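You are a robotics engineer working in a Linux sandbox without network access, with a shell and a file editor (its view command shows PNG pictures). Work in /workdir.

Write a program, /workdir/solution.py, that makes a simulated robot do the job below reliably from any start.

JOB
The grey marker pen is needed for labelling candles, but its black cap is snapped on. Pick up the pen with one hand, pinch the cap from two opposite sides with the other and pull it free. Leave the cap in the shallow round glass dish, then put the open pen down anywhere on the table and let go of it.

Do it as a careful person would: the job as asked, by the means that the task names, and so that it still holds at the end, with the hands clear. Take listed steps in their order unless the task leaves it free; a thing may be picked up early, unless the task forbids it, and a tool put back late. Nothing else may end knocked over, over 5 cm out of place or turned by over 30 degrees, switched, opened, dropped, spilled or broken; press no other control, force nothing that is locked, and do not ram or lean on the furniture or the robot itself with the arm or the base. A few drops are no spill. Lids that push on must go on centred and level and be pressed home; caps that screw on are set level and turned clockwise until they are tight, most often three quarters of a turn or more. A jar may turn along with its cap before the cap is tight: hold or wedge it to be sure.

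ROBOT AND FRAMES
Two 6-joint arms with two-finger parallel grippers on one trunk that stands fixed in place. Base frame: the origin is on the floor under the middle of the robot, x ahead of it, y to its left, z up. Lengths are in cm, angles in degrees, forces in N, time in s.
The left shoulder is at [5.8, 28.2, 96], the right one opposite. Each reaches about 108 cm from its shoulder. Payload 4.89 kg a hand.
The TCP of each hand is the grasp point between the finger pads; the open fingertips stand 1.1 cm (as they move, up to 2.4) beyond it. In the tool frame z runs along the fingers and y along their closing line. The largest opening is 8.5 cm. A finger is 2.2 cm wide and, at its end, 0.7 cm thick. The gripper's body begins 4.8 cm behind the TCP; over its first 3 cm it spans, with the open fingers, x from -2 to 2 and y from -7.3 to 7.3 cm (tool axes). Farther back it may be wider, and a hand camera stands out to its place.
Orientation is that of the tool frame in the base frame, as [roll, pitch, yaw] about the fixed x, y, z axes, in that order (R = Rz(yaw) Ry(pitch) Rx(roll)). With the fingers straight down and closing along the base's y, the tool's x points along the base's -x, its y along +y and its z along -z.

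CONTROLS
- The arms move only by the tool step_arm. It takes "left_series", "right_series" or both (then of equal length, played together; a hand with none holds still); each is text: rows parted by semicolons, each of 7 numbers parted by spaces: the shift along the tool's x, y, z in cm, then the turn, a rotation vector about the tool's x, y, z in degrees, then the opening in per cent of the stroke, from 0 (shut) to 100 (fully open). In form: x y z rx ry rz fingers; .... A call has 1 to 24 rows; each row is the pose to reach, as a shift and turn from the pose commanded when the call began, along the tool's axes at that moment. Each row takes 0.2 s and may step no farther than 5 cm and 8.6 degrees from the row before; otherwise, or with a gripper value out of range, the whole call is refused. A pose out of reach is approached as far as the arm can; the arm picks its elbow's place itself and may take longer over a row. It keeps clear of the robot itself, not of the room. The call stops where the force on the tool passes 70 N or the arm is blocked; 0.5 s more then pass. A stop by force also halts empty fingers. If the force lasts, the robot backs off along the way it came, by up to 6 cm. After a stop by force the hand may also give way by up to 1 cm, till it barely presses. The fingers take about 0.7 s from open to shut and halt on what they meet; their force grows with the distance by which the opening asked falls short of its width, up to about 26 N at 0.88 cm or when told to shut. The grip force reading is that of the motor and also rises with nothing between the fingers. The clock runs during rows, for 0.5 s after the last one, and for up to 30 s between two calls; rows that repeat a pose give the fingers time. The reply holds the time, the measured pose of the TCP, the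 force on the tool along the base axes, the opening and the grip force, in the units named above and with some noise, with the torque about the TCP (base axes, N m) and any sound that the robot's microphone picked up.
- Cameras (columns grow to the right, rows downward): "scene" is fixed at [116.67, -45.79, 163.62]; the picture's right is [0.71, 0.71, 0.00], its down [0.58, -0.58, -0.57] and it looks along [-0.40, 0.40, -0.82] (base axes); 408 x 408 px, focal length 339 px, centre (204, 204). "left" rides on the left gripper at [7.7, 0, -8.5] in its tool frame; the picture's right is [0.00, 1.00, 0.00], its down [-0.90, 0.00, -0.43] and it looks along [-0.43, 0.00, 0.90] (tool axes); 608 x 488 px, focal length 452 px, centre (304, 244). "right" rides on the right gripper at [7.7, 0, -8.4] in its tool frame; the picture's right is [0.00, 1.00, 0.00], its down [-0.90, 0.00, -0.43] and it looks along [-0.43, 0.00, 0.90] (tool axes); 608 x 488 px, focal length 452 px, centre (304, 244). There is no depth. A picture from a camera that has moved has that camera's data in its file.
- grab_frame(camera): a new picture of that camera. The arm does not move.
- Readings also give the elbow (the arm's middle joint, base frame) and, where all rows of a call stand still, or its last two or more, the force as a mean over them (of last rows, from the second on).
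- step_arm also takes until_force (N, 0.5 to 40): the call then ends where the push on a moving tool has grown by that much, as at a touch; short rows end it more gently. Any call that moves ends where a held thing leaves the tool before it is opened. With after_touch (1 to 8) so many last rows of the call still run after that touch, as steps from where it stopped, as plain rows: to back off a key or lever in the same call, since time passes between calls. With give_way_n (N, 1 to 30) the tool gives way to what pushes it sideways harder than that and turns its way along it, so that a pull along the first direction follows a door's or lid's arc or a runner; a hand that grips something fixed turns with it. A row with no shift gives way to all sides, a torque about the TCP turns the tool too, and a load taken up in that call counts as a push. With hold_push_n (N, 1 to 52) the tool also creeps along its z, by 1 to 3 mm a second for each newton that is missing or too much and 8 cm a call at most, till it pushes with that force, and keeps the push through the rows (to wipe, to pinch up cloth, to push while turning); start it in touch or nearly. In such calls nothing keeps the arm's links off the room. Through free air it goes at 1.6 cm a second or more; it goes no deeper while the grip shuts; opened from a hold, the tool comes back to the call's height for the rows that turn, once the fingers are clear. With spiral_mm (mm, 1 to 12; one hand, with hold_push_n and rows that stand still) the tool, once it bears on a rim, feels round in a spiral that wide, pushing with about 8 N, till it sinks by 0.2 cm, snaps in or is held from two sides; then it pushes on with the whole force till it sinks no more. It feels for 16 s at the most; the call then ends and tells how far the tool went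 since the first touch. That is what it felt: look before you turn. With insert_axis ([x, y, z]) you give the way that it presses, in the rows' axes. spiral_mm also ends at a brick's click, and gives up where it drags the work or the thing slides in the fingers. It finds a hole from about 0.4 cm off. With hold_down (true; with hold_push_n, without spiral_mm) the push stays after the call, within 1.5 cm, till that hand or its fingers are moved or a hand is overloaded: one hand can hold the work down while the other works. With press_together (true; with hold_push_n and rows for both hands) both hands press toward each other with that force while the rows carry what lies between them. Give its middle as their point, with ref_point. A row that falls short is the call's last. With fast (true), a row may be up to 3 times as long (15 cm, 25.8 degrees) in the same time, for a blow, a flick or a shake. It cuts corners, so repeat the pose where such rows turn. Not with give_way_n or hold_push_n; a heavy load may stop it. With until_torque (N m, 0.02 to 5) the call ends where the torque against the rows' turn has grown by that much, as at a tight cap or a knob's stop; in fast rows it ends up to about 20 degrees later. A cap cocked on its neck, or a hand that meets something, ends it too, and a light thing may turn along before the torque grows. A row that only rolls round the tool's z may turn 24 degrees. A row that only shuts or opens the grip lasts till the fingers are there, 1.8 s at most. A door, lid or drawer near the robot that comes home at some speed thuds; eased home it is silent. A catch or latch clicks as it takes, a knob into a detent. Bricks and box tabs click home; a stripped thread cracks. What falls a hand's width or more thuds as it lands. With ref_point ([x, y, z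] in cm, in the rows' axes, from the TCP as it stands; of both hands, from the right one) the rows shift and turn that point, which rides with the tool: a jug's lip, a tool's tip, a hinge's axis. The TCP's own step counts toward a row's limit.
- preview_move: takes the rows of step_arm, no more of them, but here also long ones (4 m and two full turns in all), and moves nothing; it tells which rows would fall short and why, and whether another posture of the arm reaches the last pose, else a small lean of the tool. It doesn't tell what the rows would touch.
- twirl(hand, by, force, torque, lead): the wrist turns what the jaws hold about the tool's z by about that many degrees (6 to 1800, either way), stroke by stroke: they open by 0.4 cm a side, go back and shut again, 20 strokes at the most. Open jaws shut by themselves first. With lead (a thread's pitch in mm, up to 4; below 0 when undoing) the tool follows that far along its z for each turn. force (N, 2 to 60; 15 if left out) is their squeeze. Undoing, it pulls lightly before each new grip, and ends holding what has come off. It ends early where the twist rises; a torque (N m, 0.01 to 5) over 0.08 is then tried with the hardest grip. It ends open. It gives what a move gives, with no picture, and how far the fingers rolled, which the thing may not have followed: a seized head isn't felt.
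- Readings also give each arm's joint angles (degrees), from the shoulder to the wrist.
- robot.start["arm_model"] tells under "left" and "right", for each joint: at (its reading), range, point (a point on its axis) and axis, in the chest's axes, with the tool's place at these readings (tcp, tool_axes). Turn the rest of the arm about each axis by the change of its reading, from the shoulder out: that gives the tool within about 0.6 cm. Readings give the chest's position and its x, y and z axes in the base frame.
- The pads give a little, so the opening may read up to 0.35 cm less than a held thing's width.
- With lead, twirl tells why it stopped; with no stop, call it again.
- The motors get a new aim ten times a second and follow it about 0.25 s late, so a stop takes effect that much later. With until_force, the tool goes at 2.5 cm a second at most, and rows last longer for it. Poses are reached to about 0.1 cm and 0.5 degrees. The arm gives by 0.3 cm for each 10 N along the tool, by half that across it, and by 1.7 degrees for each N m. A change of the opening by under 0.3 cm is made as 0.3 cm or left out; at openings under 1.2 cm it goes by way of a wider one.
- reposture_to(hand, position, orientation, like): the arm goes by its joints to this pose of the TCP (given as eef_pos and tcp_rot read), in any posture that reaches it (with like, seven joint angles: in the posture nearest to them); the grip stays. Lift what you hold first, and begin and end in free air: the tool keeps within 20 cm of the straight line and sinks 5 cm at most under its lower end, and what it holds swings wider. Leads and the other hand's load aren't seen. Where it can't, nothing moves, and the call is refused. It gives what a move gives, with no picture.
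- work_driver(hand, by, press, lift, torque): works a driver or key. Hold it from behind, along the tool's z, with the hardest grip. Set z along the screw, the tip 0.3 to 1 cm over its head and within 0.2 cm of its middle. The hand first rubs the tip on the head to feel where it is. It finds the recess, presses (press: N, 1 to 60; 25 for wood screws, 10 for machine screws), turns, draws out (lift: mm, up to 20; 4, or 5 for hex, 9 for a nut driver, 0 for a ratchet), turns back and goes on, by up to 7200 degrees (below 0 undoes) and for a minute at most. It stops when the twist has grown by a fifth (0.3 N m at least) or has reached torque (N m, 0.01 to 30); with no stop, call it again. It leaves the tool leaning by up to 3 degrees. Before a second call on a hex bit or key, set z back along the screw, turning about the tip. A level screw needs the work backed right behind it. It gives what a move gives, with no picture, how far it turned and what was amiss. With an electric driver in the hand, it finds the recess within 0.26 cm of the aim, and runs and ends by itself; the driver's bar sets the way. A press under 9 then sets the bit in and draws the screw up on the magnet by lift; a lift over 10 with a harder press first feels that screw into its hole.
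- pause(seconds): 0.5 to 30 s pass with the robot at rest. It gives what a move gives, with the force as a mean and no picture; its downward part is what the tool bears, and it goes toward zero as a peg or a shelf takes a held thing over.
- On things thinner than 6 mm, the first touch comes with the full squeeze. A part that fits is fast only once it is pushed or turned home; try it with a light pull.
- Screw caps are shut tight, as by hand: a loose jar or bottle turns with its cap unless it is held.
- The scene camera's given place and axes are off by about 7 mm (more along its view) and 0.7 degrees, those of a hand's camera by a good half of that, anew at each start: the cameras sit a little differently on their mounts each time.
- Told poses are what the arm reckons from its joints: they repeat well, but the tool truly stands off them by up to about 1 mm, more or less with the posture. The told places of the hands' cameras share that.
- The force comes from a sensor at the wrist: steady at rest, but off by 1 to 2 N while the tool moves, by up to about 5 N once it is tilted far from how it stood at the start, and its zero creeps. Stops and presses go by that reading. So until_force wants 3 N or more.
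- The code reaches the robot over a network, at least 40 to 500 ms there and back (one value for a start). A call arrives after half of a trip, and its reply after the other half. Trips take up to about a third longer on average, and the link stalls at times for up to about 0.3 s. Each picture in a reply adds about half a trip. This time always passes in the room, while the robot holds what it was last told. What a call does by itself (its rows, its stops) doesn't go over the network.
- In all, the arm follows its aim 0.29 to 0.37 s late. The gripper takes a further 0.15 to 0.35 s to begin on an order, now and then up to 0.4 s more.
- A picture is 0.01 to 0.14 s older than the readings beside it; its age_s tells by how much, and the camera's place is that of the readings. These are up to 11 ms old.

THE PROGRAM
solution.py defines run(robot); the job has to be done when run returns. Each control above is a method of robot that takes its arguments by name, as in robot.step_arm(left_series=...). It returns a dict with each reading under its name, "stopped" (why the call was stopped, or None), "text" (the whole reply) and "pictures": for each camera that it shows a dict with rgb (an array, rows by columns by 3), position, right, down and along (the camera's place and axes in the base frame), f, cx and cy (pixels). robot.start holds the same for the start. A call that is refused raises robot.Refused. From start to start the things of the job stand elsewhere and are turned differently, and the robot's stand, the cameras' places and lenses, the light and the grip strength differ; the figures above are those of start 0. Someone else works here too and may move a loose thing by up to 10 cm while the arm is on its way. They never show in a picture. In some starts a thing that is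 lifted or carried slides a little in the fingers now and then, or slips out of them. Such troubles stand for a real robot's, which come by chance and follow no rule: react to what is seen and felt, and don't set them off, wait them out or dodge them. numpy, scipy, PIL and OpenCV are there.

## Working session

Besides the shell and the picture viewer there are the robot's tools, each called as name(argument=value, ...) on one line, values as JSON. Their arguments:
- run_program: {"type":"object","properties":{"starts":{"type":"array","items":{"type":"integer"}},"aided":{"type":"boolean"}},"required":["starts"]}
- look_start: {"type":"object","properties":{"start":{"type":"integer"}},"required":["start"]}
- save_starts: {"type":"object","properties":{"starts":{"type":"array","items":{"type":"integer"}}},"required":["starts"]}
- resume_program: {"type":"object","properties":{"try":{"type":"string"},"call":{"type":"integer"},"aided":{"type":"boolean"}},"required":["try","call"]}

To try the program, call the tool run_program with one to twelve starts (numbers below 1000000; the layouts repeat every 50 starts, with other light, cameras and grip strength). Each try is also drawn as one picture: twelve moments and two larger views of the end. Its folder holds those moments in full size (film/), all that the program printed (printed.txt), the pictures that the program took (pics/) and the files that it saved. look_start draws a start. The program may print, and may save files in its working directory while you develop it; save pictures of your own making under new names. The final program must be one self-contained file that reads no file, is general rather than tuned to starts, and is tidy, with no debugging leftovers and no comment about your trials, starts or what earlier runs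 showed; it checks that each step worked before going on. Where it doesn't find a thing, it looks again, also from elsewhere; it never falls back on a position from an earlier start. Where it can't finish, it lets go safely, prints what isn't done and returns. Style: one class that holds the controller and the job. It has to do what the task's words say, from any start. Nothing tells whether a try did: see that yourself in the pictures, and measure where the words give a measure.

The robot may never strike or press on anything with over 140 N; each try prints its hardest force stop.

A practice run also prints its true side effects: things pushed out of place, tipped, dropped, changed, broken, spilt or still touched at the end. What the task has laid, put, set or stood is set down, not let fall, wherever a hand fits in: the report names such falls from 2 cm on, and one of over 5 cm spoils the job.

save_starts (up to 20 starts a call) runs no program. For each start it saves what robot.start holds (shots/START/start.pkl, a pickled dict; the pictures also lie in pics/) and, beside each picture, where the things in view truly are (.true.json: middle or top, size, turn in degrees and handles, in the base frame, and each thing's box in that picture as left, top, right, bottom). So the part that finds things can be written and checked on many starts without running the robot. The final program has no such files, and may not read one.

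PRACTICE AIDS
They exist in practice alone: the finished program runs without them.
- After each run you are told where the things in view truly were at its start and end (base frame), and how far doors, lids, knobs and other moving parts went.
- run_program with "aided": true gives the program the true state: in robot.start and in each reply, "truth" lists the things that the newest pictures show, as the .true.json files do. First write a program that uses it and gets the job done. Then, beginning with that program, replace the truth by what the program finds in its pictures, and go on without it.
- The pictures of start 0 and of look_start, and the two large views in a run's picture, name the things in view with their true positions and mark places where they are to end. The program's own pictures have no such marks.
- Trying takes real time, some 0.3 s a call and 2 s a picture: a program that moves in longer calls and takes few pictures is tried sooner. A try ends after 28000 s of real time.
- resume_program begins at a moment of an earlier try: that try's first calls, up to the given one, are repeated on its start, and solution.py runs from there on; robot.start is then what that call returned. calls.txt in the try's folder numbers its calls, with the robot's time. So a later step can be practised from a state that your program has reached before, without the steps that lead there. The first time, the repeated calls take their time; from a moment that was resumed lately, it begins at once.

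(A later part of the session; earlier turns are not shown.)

```bash
cd /workdir; python3 -c "
from PIL import Image
import json
for b in range(0,20,6):
    W=Image.new('RGB',(408*3*3//2,408*2*3//2))
    for i in range(6):
        if b+i>=20: break
        im=Image.open(f'shots/{b+i}/pics/000_scene.png').resize((612,612),Image.LANCZOS)
        W.paste(im,((i%3)*612,(i//3)*612))
    W.save(f'pics/m{b}.png')
for i in range(20):
    t=json.load(open(f'shots/{i}/pics/000_scene.true.json'))
    print(i,t)
"
```

```text
0 {'time_s': 0.0, 'things': [{'name': 'marker pen', 'centre': [97.0, 7.2, 85.0], 'size': [1.1, 1.1, 12.5], 'yaw': 0.0, 'tilt': 90, 'foot_top_z': [84.3, 85.7], 'box': [278, 201, 303, 226]}, {'name': 'glass dish', 'centre': [117.0, -17.2, 76.7], 'size': [8.7, 8.5, 1.3], 'yaw': -83.0, 'tilt': 0, 'foot_top_z': [76.0, 77.3], 'box': [273, 319, 311, 358]}, {'name': 'round scale tare key', 'centre': [81.4, -22.7, 77.8], 'handles': [[81.4, -22.7, 77.9]], 'moves': 'slides', 'axis': [0.0, 0.0, -1.0], 'now': -0.0, 'shut_open': [0.0, 0.1]}, {'name': 'round scale power key', 'centre': [81.2, -31.2, 77.8], 'handles': [[81.2, -31.2, 77.9]], 'moves': 'slides', 'axis': [0.0, 0.0, -1.0], 'now': -0.0, 'shut_open': [0.0, 0.1]}]}
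1 {'time_s': 0.0, 'things': [{'name': 'marker pen', 'centre': [102.0, 2.2, 85.0], 'size': [1.1, 1.1, 12.5], 'yaw': 0.0, 'tilt': 90, 'foot_top_z': [84.3, 85.7], 'box': [287, 231, 331, 257]}, {'name': 'glass dish', 'centre': [117.8, -1.2, 76.7], 'size': [8.7, 8.5, 1.3], 'yaw': 0.0, 'tilt': 0, 'foot_top_z': [76.0, 77.3], 'box': [335, 315, 391, 358]}, {'name': 'round scale power key', 'centre': [86.2, -36.2, 77.8], 'handles': [[86.2, -36.2, 77.9]], 'moves': 'slides', 'axis': [0.0, 0.0, -1.0], 'now': -0.0, 'shut_open': [0.0, 0.1], 'box': [79, 302, 90, 310]}, {'name': 'round scale tare key', 'centre': [86.4, -27.7, 77.8], 'handles': [[86.4, -27.7, 77.9]], 'moves': 'slides', 'axis': [0.0, 0.0, -1.0], 'now': -0.0, 'shut_open': [0.0, 0.1], 'box': [124, 283, 135, 291]}, {'name': 'bar spoon', 'centre': [97.1, -48.9, 88.8], 'size': [3.0, 3.0, 25.1], 'yaw': -116.0, 'tilt': 8, 'foot_top_z': [76.2, 101.5], 'box': [0, 259, 25, 366]}, {'name': 'round scale', 'centre': [92.7, -32.1, 76.9], 'size': [18.5, 18.5, 1.8], 'yaw': -92.0, 'tilt': 0, 'foot_top_z': [76.0, 77.8], 'box': [67, 282, 178, 367]}, {'name': 'tall steel jug', 'centre': [95.7, -13.6, 82.1], 'size': [12.6, 9.3, 12.3], 'yaw': -29.0, 'tilt': 0, 'foot_top_z': [76.0, 88.3], 'handles': [[90.5, -10.7, 84.8]], 'box': [198, 224, 251, 316]}, {'name': 'shallow plastic cup', 'centre': [86.8, -57.1, 77.1], 'size': [3.8, 3.8, 2.1], 'yaw': -90.0, 'tilt': 0, 'foot_top_z': [76.0, 78.1]}, {'name': 'small steel jug', 'centre': [96.1, -54.2, 81.1], 'size': [12.3, 9.0, 10.3], 'yaw': 67.0, 'tilt': 0, 'foot_top_z': [76.0, 86.3], 'handles': [[93.9, -59.5, 82.8]], 'box': [0, 337, 41, 408]}]}
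2 {'time_s': 0.0, 'things': [{'name': 'marker pen', 'centre': [92.0, 2.2, 85.0], 'size': [1.1, 1.1, 12.5], 'yaw': 0.0, 'tilt': 90, 'foot_top_z': [84.3, 85.7], 'box': [281, 213, 319, 234]}, {'name': 'glass dish', 'centre': [106.1, -3.2, 76.7], 'size': [8.7, 8.5, 1.3], 'yaw': 0.0, 'tilt': 0, 'foot_top_z': [76.0, 77.3], 'box': [302, 281, 344, 314]}, {'name': 'bar spoon', 'centre': [87.1, -48.9, 88.8], 'size': [3.0, 3.0, 25.1], 'yaw': -116.0, 'tilt': 8, 'foot_top_z': [76.2, 101.5], 'box': [67, 239, 84, 312]}, {'name': 'round scale power key', 'centre': [76.2, -36.2, 77.8], 'handles': [[76.2, -36.2, 77.9]], 'moves': 'slides', 'axis': [0.0, 0.0, -1.0], 'now': -0.0, 'shut_open': [0.0, 0.1], 'box': [115, 264, 124, 271]}, {'name': 'round scale tare key', 'centre': [76.4, -27.7, 77.8], 'handles': [[76.4, -27.7, 77.9]], 'moves': 'slides', 'axis': [0.0, 0.0, -1.0], 'now': -0.0, 'shut_open': [0.0, 0.1], 'box': [150, 250, 158, 256]}, {'name': 'round scale', 'centre': [82.7, -32.1, 76.9], 'size': [18.5, 18.5, 1.8], 'yaw': -92.0, 'tilt': 0, 'foot_top_z': [76.0, 77.8], 'box': [107, 248, 192, 315]}, {'name': 'small steel jug', 'centre': [86.1, -54.2, 81.1], 'size': [12.3, 9.0, 10.3], 'yaw': 67.0, 'tilt': 0, 'foot_top_z': [76.0, 86.3], 'handles': [[83.9, -59.5, 82.8]], 'box': [19, 291, 90, 353]}, {'name': 'marker cap', 'centre': [91.9, 8.0, 85.0], 'size': [1.3, 1.1, 3.7], 'yaw': 0.0, 'tilt': 90, 'foot_top_z': [84.2, 85.8], 'box': [318, 207, 332, 217]}, {'name': 'shallow plastic cup', 'centre': [76.8, -57.1, 77.1], 'size': [3.8, 3.8, 2.1], 'yaw': -90.0, 'tilt': 0, 'foot_top_z': [76.0, 78.1], 'box': [19, 302, 38, 322]}, {'name': 'tall steel jug', 'centre': [85.7, -13.6, 82.1], 'size': [12.6, 9.3, 12.3], 'yaw': -29.0, 'tilt': 0, 'foot_top_z': [76.0, 88.3], 'handles': [[80.5, -10.7, 84.8]], 'box':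 [208, 205, 251, 279]}, {'name': 'card stand', 'centre': [97.0, -29.8, 77.7], 'size': [5.1, 5.8, 3.4], 'yaw': -34.0, 'tilt': 0, 'foot_top_z': [76.0, 79.3], 'box': [178, 305, 207, 336]}, {'name': 'wick holder', 'centre': [99.6, -53.8, 86.5], 'size': [12.0, 2.2, 0.8], 'yaw': -128.0, 'tilt': 0, 'foot_top_z': [86.1, 87.0], 'box': [44, 352, 116, 370]}, {'name': 'glass beaker', 'centre': [98.6, -45.4, 79.6], 'size': [5.7, 5.6, 7.1], 'yaw': -80.0, 'tilt': 0, 'foot_top_z': [76.0, 83.1], 'box': [107, 332, 140, 378]}, {'name': 'candle', 'centre': [92.0, 3.0, 80.3], 'size': [7.9, 7.9, 8.5], 'yaw': -90.0, 'tilt': 0, 'foot_top_z': [76.0, 84.5], 'box': [286, 210, 325, 259]}, {'name': 'wooden pot', 'centre': [101.1, 28.4, 79.0], 'size': [5.2, 5.1, 6.0], 'yaw': -90.0, 'tilt': 0, 'foot_top_z': [76.0, 82.0], 'box': [399, 206, 408, 237]}, {'name': 'wick', 'centre': [99.2, -54.4, 84.2], 'size': [1.5, 1.6, 14.8], 'yaw': -90.0, 'tilt': 0, 'foot_top_z': [76.8, 91.6], 'box': [74, 345, 84, 381]}]}
3 {'time_s': 0.0, 'things': [{'name': 'marker pen', 'centre': [97.0, 2.2, 85.0], 'size': [1.1, 1.1, 12.5], 'yaw': 0.0, 'tilt': 90, 'foot_top_z': [84.3, 85.7], 'box': [188, 250, 234, 270]}, {'name': 'glass dish', 'centre': [116.9, -21.1, 76.7], 'size': [8.7, 8.5, 1.3], 'yaw': -165.0, 'tilt': 0, 'foot_top_z': [76.0, 77.3], 'box': [51, 300, 94, 334]}, {'name': 'round scale tare key', 'centre': [81.4, -27.7, 77.8], 'handles': [[81.4, -27.7, 77.9]], 'moves': 'slides', 'axis': [0.0, 0.0, -1.0], 'now': -0.0, 'shut_open': [0.0, 0.1]}, {'name': 'round scale power key', 'centre': [81.2, -36.2, 77.8], 'handles': [[81.2, -36.2, 77.9]], 'moves': 'slides', 'axis': [0.0, 0.0, -1.0], 'now': -0.0, 'shut_open': [0.0, 0.1]}, {'name': 'tall steel jug', 'centre': [90.7, -13.6, 82.1], 'size': [12.6, 9.3, 12.3], 'yaw': -29.0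, 'tilt': 0, 'foot_top_z': [76.0, 88.3], 'handles': [[85.5, -10.7, 84.8]], 'box': [130, 197, 186, 260]}, {'name': 'round scale', 'centre': [87.7, -32.1, 76.9], 'size': [18.5, 18.5, 1.8], 'yaw': -92.0, 'tilt': 0, 'foot_top_z': [76.0, 77.8], 'box': [67, 182, 140, 236]}, {'name': 'bar spoon', 'centre': [92.1, -48.9, 88.8], 'size': [3.0, 3.0, 25.1], 'yaw': -116.0, 'tilt': 8, 'foot_top_z': [76.2, 101.5], 'box': [6, 124, 31, 178]}, {'name': 'marker cap', 'centre': [96.9, 8.0, 85.0], 'size': [1.3, 1.1, 3.7], 'yaw': 0.0, 'tilt': 90, 'foot_top_z': [84.2, 85.8], 'box': [233, 265, 251, 276]}]}
4 {'time_s': 0.0, 'things': [{'name': 'marker pen', 'centre': [102.0, 7.2, 85.0], 'size': [1.1, 1.1, 12.5], 'yaw': 0.0, 'tilt': 90, 'foot_top_z': [84.3, 85.7], 'box': [126, 260, 134, 289]}, {'name': 'glass dish', 'centre': [122.3, -15.7, 76.7], 'size': [8.7, 8.5, 1.3], 'yaw': -99.0, 'tilt': 0, 'foot_top_z': [76.0, 77.3], 'box': [41, 244, 72, 265]}]}
5 {'time_s': 0.0, 'things': [{'name': 'marker pen', 'centre': [102.0, -2.8, 85.0], 'size': [1.1, 1.1, 12.5], 'yaw': 0.0, 'tilt': 90, 'foot_top_z': [84.3, 85.7], 'box': [288, 195, 295, 228]}, {'name': 'glass dish', 'centre': [115.0, -29.9, 76.7], 'size': [8.7, 8.5, 1.3], 'yaw': -90.0, 'tilt': 0, 'foot_top_z': [76.0, 77.3], 'box': [321, 323, 368, 366]}, {'name': 'round scale power key', 'centre': [86.2, -41.2, 77.8], 'handles': [[86.2, -41.2, 77.9]], 'moves': 'slides', 'axis': [0.0, 0.0, -1.0], 'now': -0.0, 'shut_open': [0.0, 0.1], 'box': [179, 361, 188, 371]}, {'name': 'round scale tare key', 'centre': [86.4, -32.7, 77.8], 'handles': [[86.4, -32.7, 77.9]], 'moves': 'slides', 'axis': [0.0, 0.0, -1.0], 'now': -0.0, 'shut_open': [0.0, 0.1], 'box': [192, 321, 200, 330]}, {'name': 'bar spoon', 'centre': [97.1, -53.9, 88.8], 'size': [3.0, 3.0, 25.1], 'yaw':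 -116.0, 'tilt': 8, 'foot_top_z': [76.2, 101.5], 'box': [236, 374, 261, 408]}, {'name': 'round scale', 'centre': [92.7, -37.1, 76.9], 'size': [18.5, 18.5, 1.8], 'yaw': -92.0, 'tilt': 0, 'foot_top_z': [76.0, 77.8], 'box': [174, 310, 273, 405]}, {'name': 'shallow plastic cup', 'centre': [86.8, -62.1, 77.1], 'size': [3.8, 3.8, 2.1], 'yaw': -90.0, 'tilt': 0, 'foot_top_z': [76.0, 78.1]}, {'name': 'tall steel jug', 'centre': [95.7, -18.6, 82.1], 'size': [12.6, 9.3, 12.3], 'yaw': -29.0, 'tilt': 0, 'foot_top_z': [76.0, 88.3], 'handles': [[90.5, -15.7, 84.8]], 'box': [230, 231, 290, 302]}]}
6 {'time_s': 0.0, 'things': [{'name': 'marker pen', 'centre': [102.0, 2.2, 85.0], 'size': [1.1, 1.1, 12.5], 'yaw': 0.0, 'tilt': 90, 'foot_top_z': [84.3, 85.7], 'box': [124, 255, 167, 279]}, {'name': 'glass dish', 'centre': [120.5, -2.2, 76.7], 'size': [8.7, 8.5, 1.3], 'yaw': 165.0, 'tilt': 0, 'foot_top_z': [76.0, 77.3], 'box': [56, 332, 103, 376]}, {'name': 'round scale tare key', 'centre': [86.4, -27.7, 77.8], 'handles': [[86.4, -27.7, 77.9]], 'moves': 'slides', 'axis': [0.0, 0.0, -1.0], 'now': -0.0, 'shut_open': [0.0, 0.1]}, {'name': 'round scale power key', 'centre': [86.2, -36.2, 77.8], 'handles': [[86.2, -36.2, 77.9]], 'moves': 'slides', 'axis': [0.0, 0.0, -1.0], 'now': -0.0, 'shut_open': [0.0, 0.1]}]}
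7 {'time_s': 0.0, 'things': [{'name': 'marker pen', 'centre': [97.0, 2.2, 85.0], 'size': [1.1, 1.1, 12.5], 'yaw': 0.0, 'tilt': 90, 'foot_top_z': [84.3, 85.7], 'box': [124, 259, 134, 302]}, {'name': 'glass dish', 'centre': [110.0, -0.9, 76.7], 'size': [8.7, 8.5, 1.3], 'yaw': -128.0, 'tilt': 0, 'foot_top_z': [76.0, 77.3], 'box': [49, 288, 92, 326]}, {'name': 'round scale tare key', 'centre': [81.4, -27.7, 77.8], 'handles': [[81.4, -27.7, 77.9]], 'moves': 'slides', 'axis': [0.0, 0.0, -1.0], 'now': -0.0, 'shut_open': [0.0, 0.1]}, {'name': 'round scale power key', 'centre': [81.2, -36.2, 77.8], 'handles': [[81.2, -36.2, 77.9]], 'moves': 'slides', 'axis': [0.0, 0.0, -1.0], 'now': -0.0, 'shut_open': [0.0, 0.1]}, {'name': 'bar spoon', 'centre': [92.1, -48.9, 88.8], 'size': [3.0, 3.0, 25.1], 'yaw': -116.0, 'tilt': 8, 'foot_top_z': [76.2, 101.5], 'box': [109, 77, 128, 127]}, {'name': 'round scale', 'centre': [87.7, -32.1, 76.9], 'size': [18.5, 18.5, 1.8], 'yaw': -92.0, 'tilt': 0, 'foot_top_z': [76.0, 77.8], 'box': [119, 164, 188, 212]}, {'name': 'tall steel jug', 'centre': [90.7, -13.6, 82.1], 'size': [12.6, 9.3, 12.3], 'yaw': -29.0, 'tilt': 0, 'foot_top_z': [76.0, 88.3], 'handles': [[85.5, -10.7, 84.8]], 'box': [115, 196, 177, 259]}, {'name': 'marker cap', 'centre': [96.9, 8.0, 85.0], 'size': [1.3, 1.1, 3.7], 'yaw': 0.0, 'tilt': 90, 'foot_top_z': [84.2, 85.8], 'box': [129, 301, 138, 321]}, {'name': 'shallow plastic cup', 'centre': [81.8, -57.1, 77.1], 'size': [3.8, 3.8, 2.1], 'yaw': -90.0, 'tilt': 0, 'foot_top_z': [76.0, 78.1], 'box': [154, 124, 166, 136]}, {'name': 'small steel jug', 'centre': [91.1, -54.2, 81.1], 'size': [12.3, 9.0, 10.3], 'yaw': 67.0, 'tilt': 0, 'foot_top_z': [76.0, 86.3], 'handles': [[88.9, -59.5, 82.8]], 'box': [111, 106, 145, 155]}]}
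8 {'time_s': 0.0, 'things': [{'name': 'marker pen', 'centre': [102.0, -2.8, 85.0], 'size': [1.1, 1.1, 12.5], 'yaw': 0.0, 'tilt': 90, 'foot_top_z': [84.3, 85.7], 'box': [135, 248, 151, 272]}, {'name': 'glass dish', 'centre': [122.1, -25.0, 76.7], 'size': [8.7, 8.5, 1.3], 'yaw': 1.0, 'tilt': 0, 'foot_top_z': [76.0, 77.3], 'box': [43, 247, 74, 269]}, {'name': 'round scale tare key', 'centre': [86.4, -32.7, 77.8], 'handles': [[86.4, -32.7, 77.9]], 'moves': 'slides', 'axis': [0.0, 0.0, -1.0], 'now': -0.0, 'shut_open': [0.0, 0.1]}, {'name': 'round scale power key', 'centre': [86.2, -41.2, 77.8], 'handles': [[86.2, -41.2, 77.9]], 'moves': 'slides', 'axis': [0.0, 0.0, -1.0], 'now': -0.0, 'shut_open': [0.0, 0.1]}]}
9 {'time_s': 0.0, 'things': [{'name': 'marker pen', 'centre': [102.0, 2.2, 85.0], 'size': [1.1, 1.1, 12.5], 'yaw': 0.0, 'tilt': 90, 'foot_top_z': [84.3, 85.7], 'box': [269, 230, 308, 259]}, {'name': 'glass dish', 'centre': [119.0, -0.2, 76.7], 'size': [8.7, 8.5, 1.3], 'yaw': -135.0, 'tilt': 0, 'foot_top_z': [76.0, 77.3], 'box': [320, 307, 368, 350]}, {'name': 'round scale tare key', 'centre': [86.4, -27.7, 77.8], 'handles': [[86.4, -27.7, 77.9]], 'moves': 'slides', 'axis': [0.0, 0.0, -1.0], 'now': -0.0, 'shut_open': [0.0, 0.1], 'box': [123, 286, 132, 294]}, {'name': 'round scale power key', 'centre': [86.2, -36.2, 77.8], 'handles': [[86.2, -36.2, 77.9]], 'moves': 'slides', 'axis': [0.0, 0.0, -1.0], 'now': -0.0, 'shut_open': [0.0, 0.1], 'box': [84, 309, 94, 317]}, {'name': 'round scale', 'centre': [92.7, -32.1, 76.9], 'size': [18.5, 18.5, 1.8], 'yaw': -92.0, 'tilt': 0, 'foot_top_z': [76.0, 77.8], 'box': [75, 284, 175, 374]}]}
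10 {'time_s': 0.0, 'things': [{'name': 'marker pen', 'centre': [92.0, -2.8, 85.0], 'size': [1.1, 1.1, 12.5], 'yaw': 0.0, 'tilt': 90, 'foot_top_z': [84.3, 85.7], 'box': [245, 223, 285, 240]}, {'name': 'glass dish', 'centre': [105.0, -29.9, 76.7], 'size': [8.7, 8.5, 1.3], 'yaw': -90.0, 'tilt': 0, 'foot_top_z': [76.0, 77.3], 'box': [159, 314, 200, 355]}, {'name': 'round scale tare key', 'centre': [76.4, -32.7, 77.8], 'handles': [[76.4, -32.7, 77.9]], 'moves': 'slides', 'axis': [0.0, 0.0, -1.0], 'now': -0.0, 'shut_open': [0.0, 0.1]}, {'name': 'round scale power key', 'centre': [76.2, -41.2, 77.8], 'handles': [[76.2, -41.2, 77.9]], 'moves': 'slides', 'axis': [0.0, 0.0, -1.0], 'now': -0.0, 'shut_open': [0.0, 0.1]}, {'name': 'tall steel jug', 'centre': [85.7, -18.6, 82.1], 'size': [12.6, 9.3, 12.3], 'yaw': -29.0, 'tilt': 0, 'foot_top_z': [76.0, 88.3], 'handles': [[80.5, -15.7, 84.8]], 'box': [177, 203, 215, 270]}, {'name': 'round scale', 'centre': [82.7, -37.1, 76.9], 'size': [18.5, 18.5, 1.8], 'yaw': -92.0, 'tilt': 0, 'foot_top_z': [76.0, 77.8], 'box': [84, 228, 160, 294]}, {'name': 'bar spoon', 'centre': [87.1, -53.9, 88.8], 'size': [3.0, 3.0, 25.1], 'yaw': -116.0, 'tilt': 8, 'foot_top_z': [76.2, 101.5], 'box': [13, 235, 45, 287]}, {'name': 'wick holder', 'centre': [100.6, -19.7, 86.5], 'size': [11.6, 2.2, 0.8], 'yaw': -78.0, 'tilt': 0, 'foot_top_z': [86.1, 86.9], 'box': [190, 265, 242, 300]}, {'name': 'card stand', 'centre': [97.0, -34.8, 77.7], 'size': [5.1, 5.8, 3.4], 'yaw': -34.0, 'tilt': 0, 'foot_top_z': [76.0, 79.3], 'box': [132, 293, 163, 324]}, {'name': 'wick', 'centre': [100.5, -19.5, 84.5], 'size': [1.5, 1.5, 15.3], 'yaw': -90.0, 'tilt': 0, 'foot_top_z': [76.8, 92.2], 'box': [213, 267, 219, 302]}, {'name': 'small steel jug', 'centre': [86.1, -59.2, 81.1], 'size': [12.3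, 9.0, 10.3], 'yaw': 67.0, 'tilt': 0, 'foot_top_z': [76.0, 86.3], 'handles': [[83.9, -64.5, 82.8]], 'box': [0, 267, 59, 322]}, {'name': 'grey candle jar', 'centre': [100.5, -19.5, 81.1], 'size': [9.8, 9.8, 10.1], 'yaw': -90.0, 'tilt': 0, 'foot_top_z': [76.0, 86.1], 'box': [193, 261, 240, 321]}, {'name': 'shallow plastic cup', 'centre': [76.8, -62.1, 77.1], 'size': [3.8, 3.8, 2.1], 'yaw': -90.0, 'tilt': 0, 'foot_top_z': [76.0, 78.1], 'box': [5, 263, 22, 277]}, {'name': 'glass beaker', 'centre': [98.6, -50.4, 79.6], 'size': [5.7, 5.6, 7.1], 'yaw': -80.0, 'tilt': 0, 'foot_top_z': [76.0, 83.1], 'box': [54, 316, 91, 353]}]}
11 {'time_s': 0.0, 'things': [{'name': 'marker pen', 'centre': [102.0, 7.2, 85.0], 'size': [1.1, 1.1, 12.5], 'yaw': 0.0, 'tilt': 90, 'foot_top_z': [84.3, 85.7], 'box': [227, 228, 284, 241]}, {'name': 'glass dish', 'centre': [115.0, -19.9, 76.7], 'size': [8.7, 8.5, 1.3], 'yaw': -90.0, 'tilt': 0, 'foot_top_z': [76.0, 77.3], 'box': [91, 321, 146, 369]}, {'name': 'round scale tare key', 'centre': [86.4, -22.7, 77.8], 'handles': [[86.4, -22.7, 77.9]], 'moves': 'slides', 'axis': [0.0, 0.0, -1.0], 'now': -0.0, 'shut_open': [0.0, 0.1], 'box': [95, 222, 103, 228]}, {'name': 'marker cap', 'centre': [101.9, 13.0, 85.0], 'size': [1.3, 1.1, 3.7], 'yaw': 0.0, 'tilt': 90, 'foot_top_z': [84.2, 85.8], 'box': [283, 226, 303, 234]}, {'name': 'round scale power key', 'centre': [86.2, -31.2, 77.8], 'handles': [[86.2, -31.2, 77.9]], 'moves': 'slides', 'axis': [0.0, 0.0, -1.0], 'now': -0.0, 'shut_open': [0.0, 0.1], 'box': [52, 227, 61, 232]}]}
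12 {'time_s': 0.0, 'things': [{'name': 'marker pen', 'centre': [97.0, 7.2, 85.0], 'size': [1.1, 1.1, 12.5], 'yaw': 0.0, 'tilt': 90, 'foot_top_z': [84.3, 85.7], 'box': [257, 236, 302, 249]}, {'name': 'glass dish', 'centre': [110.0, -19.9, 76.7], 'size': [8.7, 8.5, 1.3], 'yaw': -90.0, 'tilt': 0, 'foot_top_z': [76.0, 77.3], 'box': [156, 321, 199, 363]}, {'name': 'round scale power key', 'centre': [81.2, -31.2, 77.8], 'handles': [[81.2, -31.2, 77.9]], 'moves': 'slides', 'axis': [0.0, 0.0, -1.0], 'now': -0.0, 'shut_open': [0.0, 0.1]}, {'name': 'bar spoon', 'centre': [92.1, -43.9, 88.8], 'size': [3.0, 3.0, 25.1], 'yaw': -116.0, 'tilt': 8, 'foot_top_z': [76.2, 101.5], 'box': [17, 217, 45, 277]}, {'name': 'round scale tare key', 'centre': [81.4, -22.7, 77.8], 'handles': [[81.4, -22.7, 77.9]], 'moves': 'slides', 'axis': [0.0, 0.0, -1.0], 'now': -0.0, 'shut_open': [0.0, 0.1]}, {'name': 'round scale', 'centre': [87.7, -27.1, 76.9], 'size': [18.5, 18.5, 1.8], 'yaw': -92.0, 'tilt': 0, 'foot_top_z': [76.0, 77.8], 'box': [87, 228, 167, 294]}, {'name': 'small steel jug', 'centre': [91.1, -49.2, 81.1], 'size': [12.3, 9.0, 10.3], 'yaw': 67.0, 'tilt': 0, 'foot_top_z': [76.0, 86.3], 'handles': [[88.9, -54.5, 82.8]], 'box': [0, 254, 58, 314]}, {'name': 'shallow plastic cup', 'centre': [81.8, -52.1, 77.1], 'size': [3.8, 3.8, 2.1], 'yaw': -90.0, 'tilt': 0, 'foot_top_z': [76.0, 78.1], 'box': [7, 252, 24, 262]}, {'name': 'tall steel jug', 'centre': [90.7, -8.6, 82.1], 'size': [12.6, 9.3, 12.3], 'yaw': -29.0, 'tilt': 0, 'foot_top_z': [76.0, 88.3], 'handles': [[85.5, -5.7, 84.8]], 'box': [186, 207, 226, 277]}, {'name': 'card stand', 'centre': [102.0, -24.8, 77.7], 'size': [5.1, 5.8, 3.4], 'yaw': -34.0, 'tilt': 0, 'foot_top_z': [76.0, 79.3], 'box': [130, 295, 164, 329]}, {'name': 'glass beaker', 'centre':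 [103.6, -40.4, 79.6], 'size': [5.7, 5.6, 7.1], 'yaw': -80.0, 'tilt': 0, 'foot_top_z': [76.0, 83.1], 'box': [47, 309, 85, 350]}, {'name': 'wick holder', 'centre': [104.6, -48.8, 86.5], 'size': [12.0, 2.2, 0.8], 'yaw': -128.0, 'tilt': 0, 'foot_top_z': [86.1, 87.0], 'box': [0, 319, 44, 349]}, {'name': 'wick', 'centre': [104.2, -49.4, 84.2], 'size': [1.5, 1.6, 14.8], 'yaw': -90.0, 'tilt': 0, 'foot_top_z': [76.8, 91.6], 'box': [1, 318, 23, 345]}, {'name': 'wick holder', 'centre': [105.6, -9.7, 86.5], 'size': [11.6, 2.2, 0.8], 'yaw': -78.0, 'tilt': 0, 'foot_top_z': [86.1, 86.9], 'box': [193, 273, 250, 305]}, {'name': 'thermometer trigger', 'centre': [107.5, -31.7, 77.9], 'handles': [[107.7, -31.1, 78.0]], 'moves': 'slides', 'axis': [0.0, -1.0, 0.0], 'now': -0.0, 'shut_open': [0.0, 0.5], 'box': [113, 337, 121, 349]}, {'name': 'white candle jar', 'centre': [104.1, -49.4, 81.1], 'size': [9.1, 9.1, 10.1], 'yaw': -90.0, 'tilt': 0, 'foot_top_z': [76.0, 86.1], 'box': [0, 306, 50, 373]}]}
13 {'time_s': 0.0, 'things': [{'name': 'marker pen', 'centre': [92.0, 2.2, 85.0], 'size': [1.1, 1.1, 12.5], 'yaw': 0.0, 'tilt': 90, 'foot_top_z': [84.3, 85.7], 'box': [206, 276, 267, 292]}, {'name': 'glass dish', 'centre': [105.0, -24.9, 76.7], 'size': [8.7, 8.5, 1.3], 'yaw': -90.0, 'tilt': 0, 'foot_top_z': [76.0, 77.3], 'box': [41, 324, 95, 371]}, {'name': 'round scale tare key', 'centre': [76.4, -27.7, 77.8], 'handles': [[76.4, -27.7, 77.9]], 'moves': 'slides', 'axis': [0.0, 0.0, -1.0], 'now': -0.0, 'shut_open': [0.0, 0.1], 'box': [108, 222, 117, 228]}, {'name': 'round scale power key', 'centre': [76.2, -36.2, 77.8], 'handles': [[76.2, -36.2, 77.9]], 'moves': 'slides', 'axis': [0.0, 0.0, -1.0], 'now': -0.0, 'shut_open': [0.0, 0.1], 'box': [71, 216, 80, 221]}, {'name': 'round scale', 'centre': [82.7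, -32.1, 76.9], 'size': [18.5, 18.5, 1.8], 'yaw': -92.0, 'tilt': 0, 'foot_top_z': [76.0, 77.8], 'box': [34, 213, 127, 280]}, {'name': 'tall steel jug', 'centre': [85.7, -13.6, 82.1], 'size': [12.6, 9.3, 12.3], 'yaw': -29.0, 'tilt': 0, 'foot_top_z': [76.0, 88.3], 'handles': [[80.5, -10.7, 84.8]], 'box': [127, 215, 189, 298]}, {'name': 'marker cap', 'centre': [91.9, 8.0, 85.0], 'size': [1.3, 1.1, 3.7], 'yaw': 0.0, 'tilt': 90, 'foot_top_z': [84.2, 85.8], 'box': [266, 286, 289, 296]}]}
14 {'time_s': 0.0, 'things': [{'name': 'marker pen', 'centre': [92.0, 7.2, 85.0], 'size': [1.1, 1.1, 12.5], 'yaw': 0.0, 'tilt': 90, 'foot_top_z': [84.3, 85.7], 'box': [270, 217, 313, 235]}, {'name': 'glass dish', 'centre': [105.0, -19.9, 76.7], 'size': [8.7, 8.5, 1.3], 'yaw': -90.0, 'tilt': 0, 'foot_top_z': [76.0, 77.3], 'box': [180, 314, 223, 358]}, {'name': 'round scale power key', 'centre': [76.2, -31.2, 77.8], 'handles': [[76.2, -31.2, 77.9]], 'moves': 'slides', 'axis': [0.0, 0.0, -1.0], 'now': -0.0, 'shut_open': [0.0, 0.1], 'box': [110, 234, 118, 241]}, {'name': 'round scale tare key', 'centre': [76.4, -22.7, 77.8], 'handles': [[76.4, -22.7, 77.9]], 'moves': 'slides', 'axis': [0.0, 0.0, -1.0], 'now': -0.0, 'shut_open': [0.0, 0.1], 'box': [145, 225, 153, 231]}, {'name': 'bar spoon', 'centre': [87.1, -43.9, 88.8], 'size': [3.0, 3.0, 25.1], 'yaw': -116.0, 'tilt': 8, 'foot_top_z': [76.2, 101.5], 'box': [29, 236, 59, 287]}, {'name': 'round scale', 'centre': [82.7, -27.1, 76.9], 'size': [18.5, 18.5, 1.8], 'yaw': -92.0, 'tilt': 0, 'foot_top_z': [76.0, 77.8], 'box': [97, 222, 178, 294]}, {'name': 'tall steel jug', 'centre': [85.7, -8.6, 82.1], 'size': [12.6, 9.3, 12.3], 'yaw': -29.0, 'tilt': 0, 'foot_top_z': [76.0, 88.3], 'handles': [[80.5, -5.7, 84.8]], 'box': [197, 196, 238, 267]}, {'name': 'shallow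 plastic cup', 'centre': [76.8, -52.1, 77.1], 'size': [3.8, 3.8, 2.1], 'yaw': -90.0, 'tilt': 0, 'foot_top_z': [76.0, 78.1], 'box': [14, 261, 33, 277]}, {'name': 'small steel jug', 'centre': [86.1, -49.2, 81.1], 'size': [12.3, 9.0, 10.3], 'yaw': 67.0, 'tilt': 0, 'foot_top_z': [76.0, 86.3], 'handles': [[83.9, -54.5, 82.8]], 'box': [0, 266, 73, 324]}, {'name': 'marker cap', 'centre': [91.9, 13.0, 85.0], 'size': [1.3, 1.1, 3.7], 'yaw': 0.0, 'tilt': 90, 'foot_top_z': [84.2, 85.8], 'box': [311, 212, 327, 222]}]}
15 {'time_s': 0.0, 'things': [{'name': 'marker pen', 'centre': [102.0, 2.2, 85.0], 'size': [1.1, 1.1, 12.5], 'yaw': 0.0, 'tilt': 90, 'foot_top_z': [84.3, 85.7], 'box': [272, 191, 285, 222]}, {'name': 'glass dish', 'centre': [115.0, -24.9, 76.7], 'size': [8.7, 8.5, 1.3], 'yaw': -90.0, 'tilt': 0, 'foot_top_z': [76.0, 77.3], 'box': [294, 319, 342, 362]}, {'name': 'round scale tare key', 'centre': [86.4, -27.7, 77.8], 'handles': [[86.4, -27.7, 77.9]], 'moves': 'slides', 'axis': [0.0, 0.0, -1.0], 'now': -0.0, 'shut_open': [0.0, 0.1], 'box': [164, 306, 173, 314]}, {'name': 'round scale power key', 'centre': [86.2, -36.2, 77.8], 'handles': [[86.2, -36.2, 77.9]], 'moves': 'slides', 'axis': [0.0, 0.0, -1.0], 'now': -0.0, 'shut_open': [0.0, 0.1], 'box': [145, 343, 155, 352]}, {'name': 'tall steel jug', 'centre': [95.7, -13.6, 82.1], 'size': [12.6, 9.3, 12.3], 'yaw': -29.0, 'tilt': 0, 'foot_top_z': [76.0, 88.3], 'handles': [[90.5, -10.7, 84.8]], 'box': [211, 220, 267, 294]}, {'name': 'round scale', 'centre': [92.7, -32.1, 76.9], 'size': [18.5, 18.5, 1.8], 'yaw': -92.0, 'tilt': 0, 'foot_top_z': [76.0, 77.8], 'box': [141, 298, 242, 388]}, {'name': 'bar spoon', 'centre': [97.1, -48.9, 88.8], 'size': [3.0, 3.0, 25.1], 'yaw': -116.0, 'tilt': 8, 'foot_top_z': [76.2, 101.5], 'box': [175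, 341, 200, 408]}]}
16 {'time_s': 0.0, 'things': [{'name': 'marker pen', 'centre': [97.0, -2.8, 85.0], 'size': [1.1, 1.1, 12.5], 'yaw': 0.0, 'tilt': 90, 'foot_top_z': [84.3, 85.7], 'box': [196, 262, 244, 268]}, {'name': 'glass dish', 'centre': [110.0, -29.9, 76.7], 'size': [8.7, 8.5, 1.3], 'yaw': -90.0, 'tilt': 0, 'foot_top_z': [76.0, 77.3], 'box': [73, 323, 117, 360]}, {'name': 'round scale tare key', 'centre': [81.4, -32.7, 77.8], 'handles': [[81.4, -32.7, 77.9]], 'moves': 'slides', 'axis': [0.0, 0.0, -1.0], 'now': -0.0, 'shut_open': [0.0, 0.1]}, {'name': 'round scale power key', 'centre': [81.2, -41.2, 77.8], 'handles': [[81.2, -41.2, 77.9]], 'moves': 'slides', 'axis': [0.0, 0.0, -1.0], 'now': -0.0, 'shut_open': [0.0, 0.1]}, {'name': 'round scale', 'centre': [87.7, -37.1, 76.9], 'size': [18.5, 18.5, 1.8], 'yaw': -92.0, 'tilt': 0, 'foot_top_z': [76.0, 77.8], 'box': [33, 231, 114, 291]}, {'name': 'tall steel jug', 'centre': [90.7, -18.6, 82.1], 'size': [12.6, 9.3, 12.3], 'yaw': -29.0, 'tilt': 0, 'foot_top_z': [76.0, 88.3], 'handles': [[85.5, -15.7, 84.8]], 'box': [127, 220, 171, 284]}]}
17 {'time_s': 0.0, 'things': [{'name': 'marker pen', 'centre': [97.0, 2.2, 85.0], 'size': [1.1, 1.1, 12.5], 'yaw': 0.0, 'tilt': 90, 'foot_top_z': [84.3, 85.7], 'box': [305, 188, 322, 217]}, {'name': 'glass dish', 'centre': [110.0, -24.8, 76.7], 'size': [8.7, 8.5, 1.3], 'yaw': -90.0, 'tilt': 0, 'foot_top_z': [76.0, 77.3], 'box': [313, 316, 364, 359]}, {'name': 'round scale tare key', 'centre': [81.4, -27.7, 77.8], 'handles': [[81.4, -27.7, 77.9]], 'moves': 'slides', 'axis': [0.0, 0.0, -1.0], 'now': -0.0, 'shut_open': [0.0, 0.1], 'box': [186, 285, 195, 293]}, {'name': 'round scale power key', 'centre': [81.2, -36.2, 77.8], 'handles': [[81.2, -36.2, 77.9]], 'moves': 'slides', 'axis': [0.0,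 0.0, -1.0], 'now': -0.0, 'shut_open': [0.0, 0.1], 'box': [162, 316, 173, 325]}]}
18 {'time_s': 0.0, 'things': [{'name': 'marker pen', 'centre': [92.0, -2.8, 85.0], 'size': [1.1, 1.1, 12.5], 'yaw': 0.0, 'tilt': 90, 'foot_top_z': [84.3, 85.7], 'box': [182, 247, 231, 257]}, {'name': 'glass dish', 'centre': [105.0, -29.9, 76.7], 'size': [8.7, 8.5, 1.3], 'yaw': -90.0, 'tilt': 0, 'foot_top_z': [76.0, 77.3], 'box': [48, 292, 92, 329]}, {'name': 'round scale tare key', 'centre': [76.4, -32.7, 77.8], 'handles': [[76.4, -32.7, 77.9]], 'moves': 'slides', 'axis': [0.0, 0.0, -1.0], 'now': -0.0, 'shut_open': [0.0, 0.1]}, {'name': 'round scale power key', 'centre': [76.2, -41.2, 77.8], 'handles': [[76.2, -41.2, 77.9]], 'moves': 'slides', 'axis': [0.0, 0.0, -1.0], 'now': -0.0, 'shut_open': [0.0, 0.1]}, {'name': 'round scale', 'centre': [82.7, -37.1, 76.9], 'size': [18.5, 18.5, 1.8], 'yaw': -92.0, 'tilt': 0, 'foot_top_z': [76.0, 77.8], 'box': [37, 206, 115, 259]}, {'name': 'tall steel jug', 'centre': [85.7, -18.6, 82.1], 'size': [12.6, 9.3, 12.3], 'yaw': -29.0, 'tilt': 0, 'foot_top_z': [76.0, 88.3], 'handles': [[80.5, -15.7, 84.8]], 'box': [117, 201, 166, 269]}]}
19 {'time_s': 0.0, 'things': [{'name': 'marker pen', 'centre': [102.0, 7.2, 85.0], 'size': [1.1, 1.1, 12.5], 'yaw': 0.0, 'tilt': 90, 'foot_top_z': [84.3, 85.7], 'box': [159, 271, 203, 281]}, {'name': 'glass dish', 'centre': [115.0, -19.9, 76.7], 'size': [8.7, 8.5, 1.3], 'yaw': -90.0, 'tilt': 0, 'foot_top_z': [76.0, 77.3], 'box': [40, 308, 79, 344]}, {'name': 'round scale tare key', 'centre': [86.4, -22.7, 77.8], 'handles': [[86.4, -22.7, 77.9]], 'moves': 'slides', 'axis': [0.0, 0.0, -1.0], 'now': -0.0, 'shut_open': [0.0, 0.1]}, {'name': 'round scale power key', 'centre': [86.2, -31.2, 77.8], 'handles': [[86.2, -31.2, 77.9]], 'moves':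 'slides', 'axis': [0.0, 0.0, -1.0], 'now': -0.0, 'shut_open': [0.0, 0.1]}]}
```

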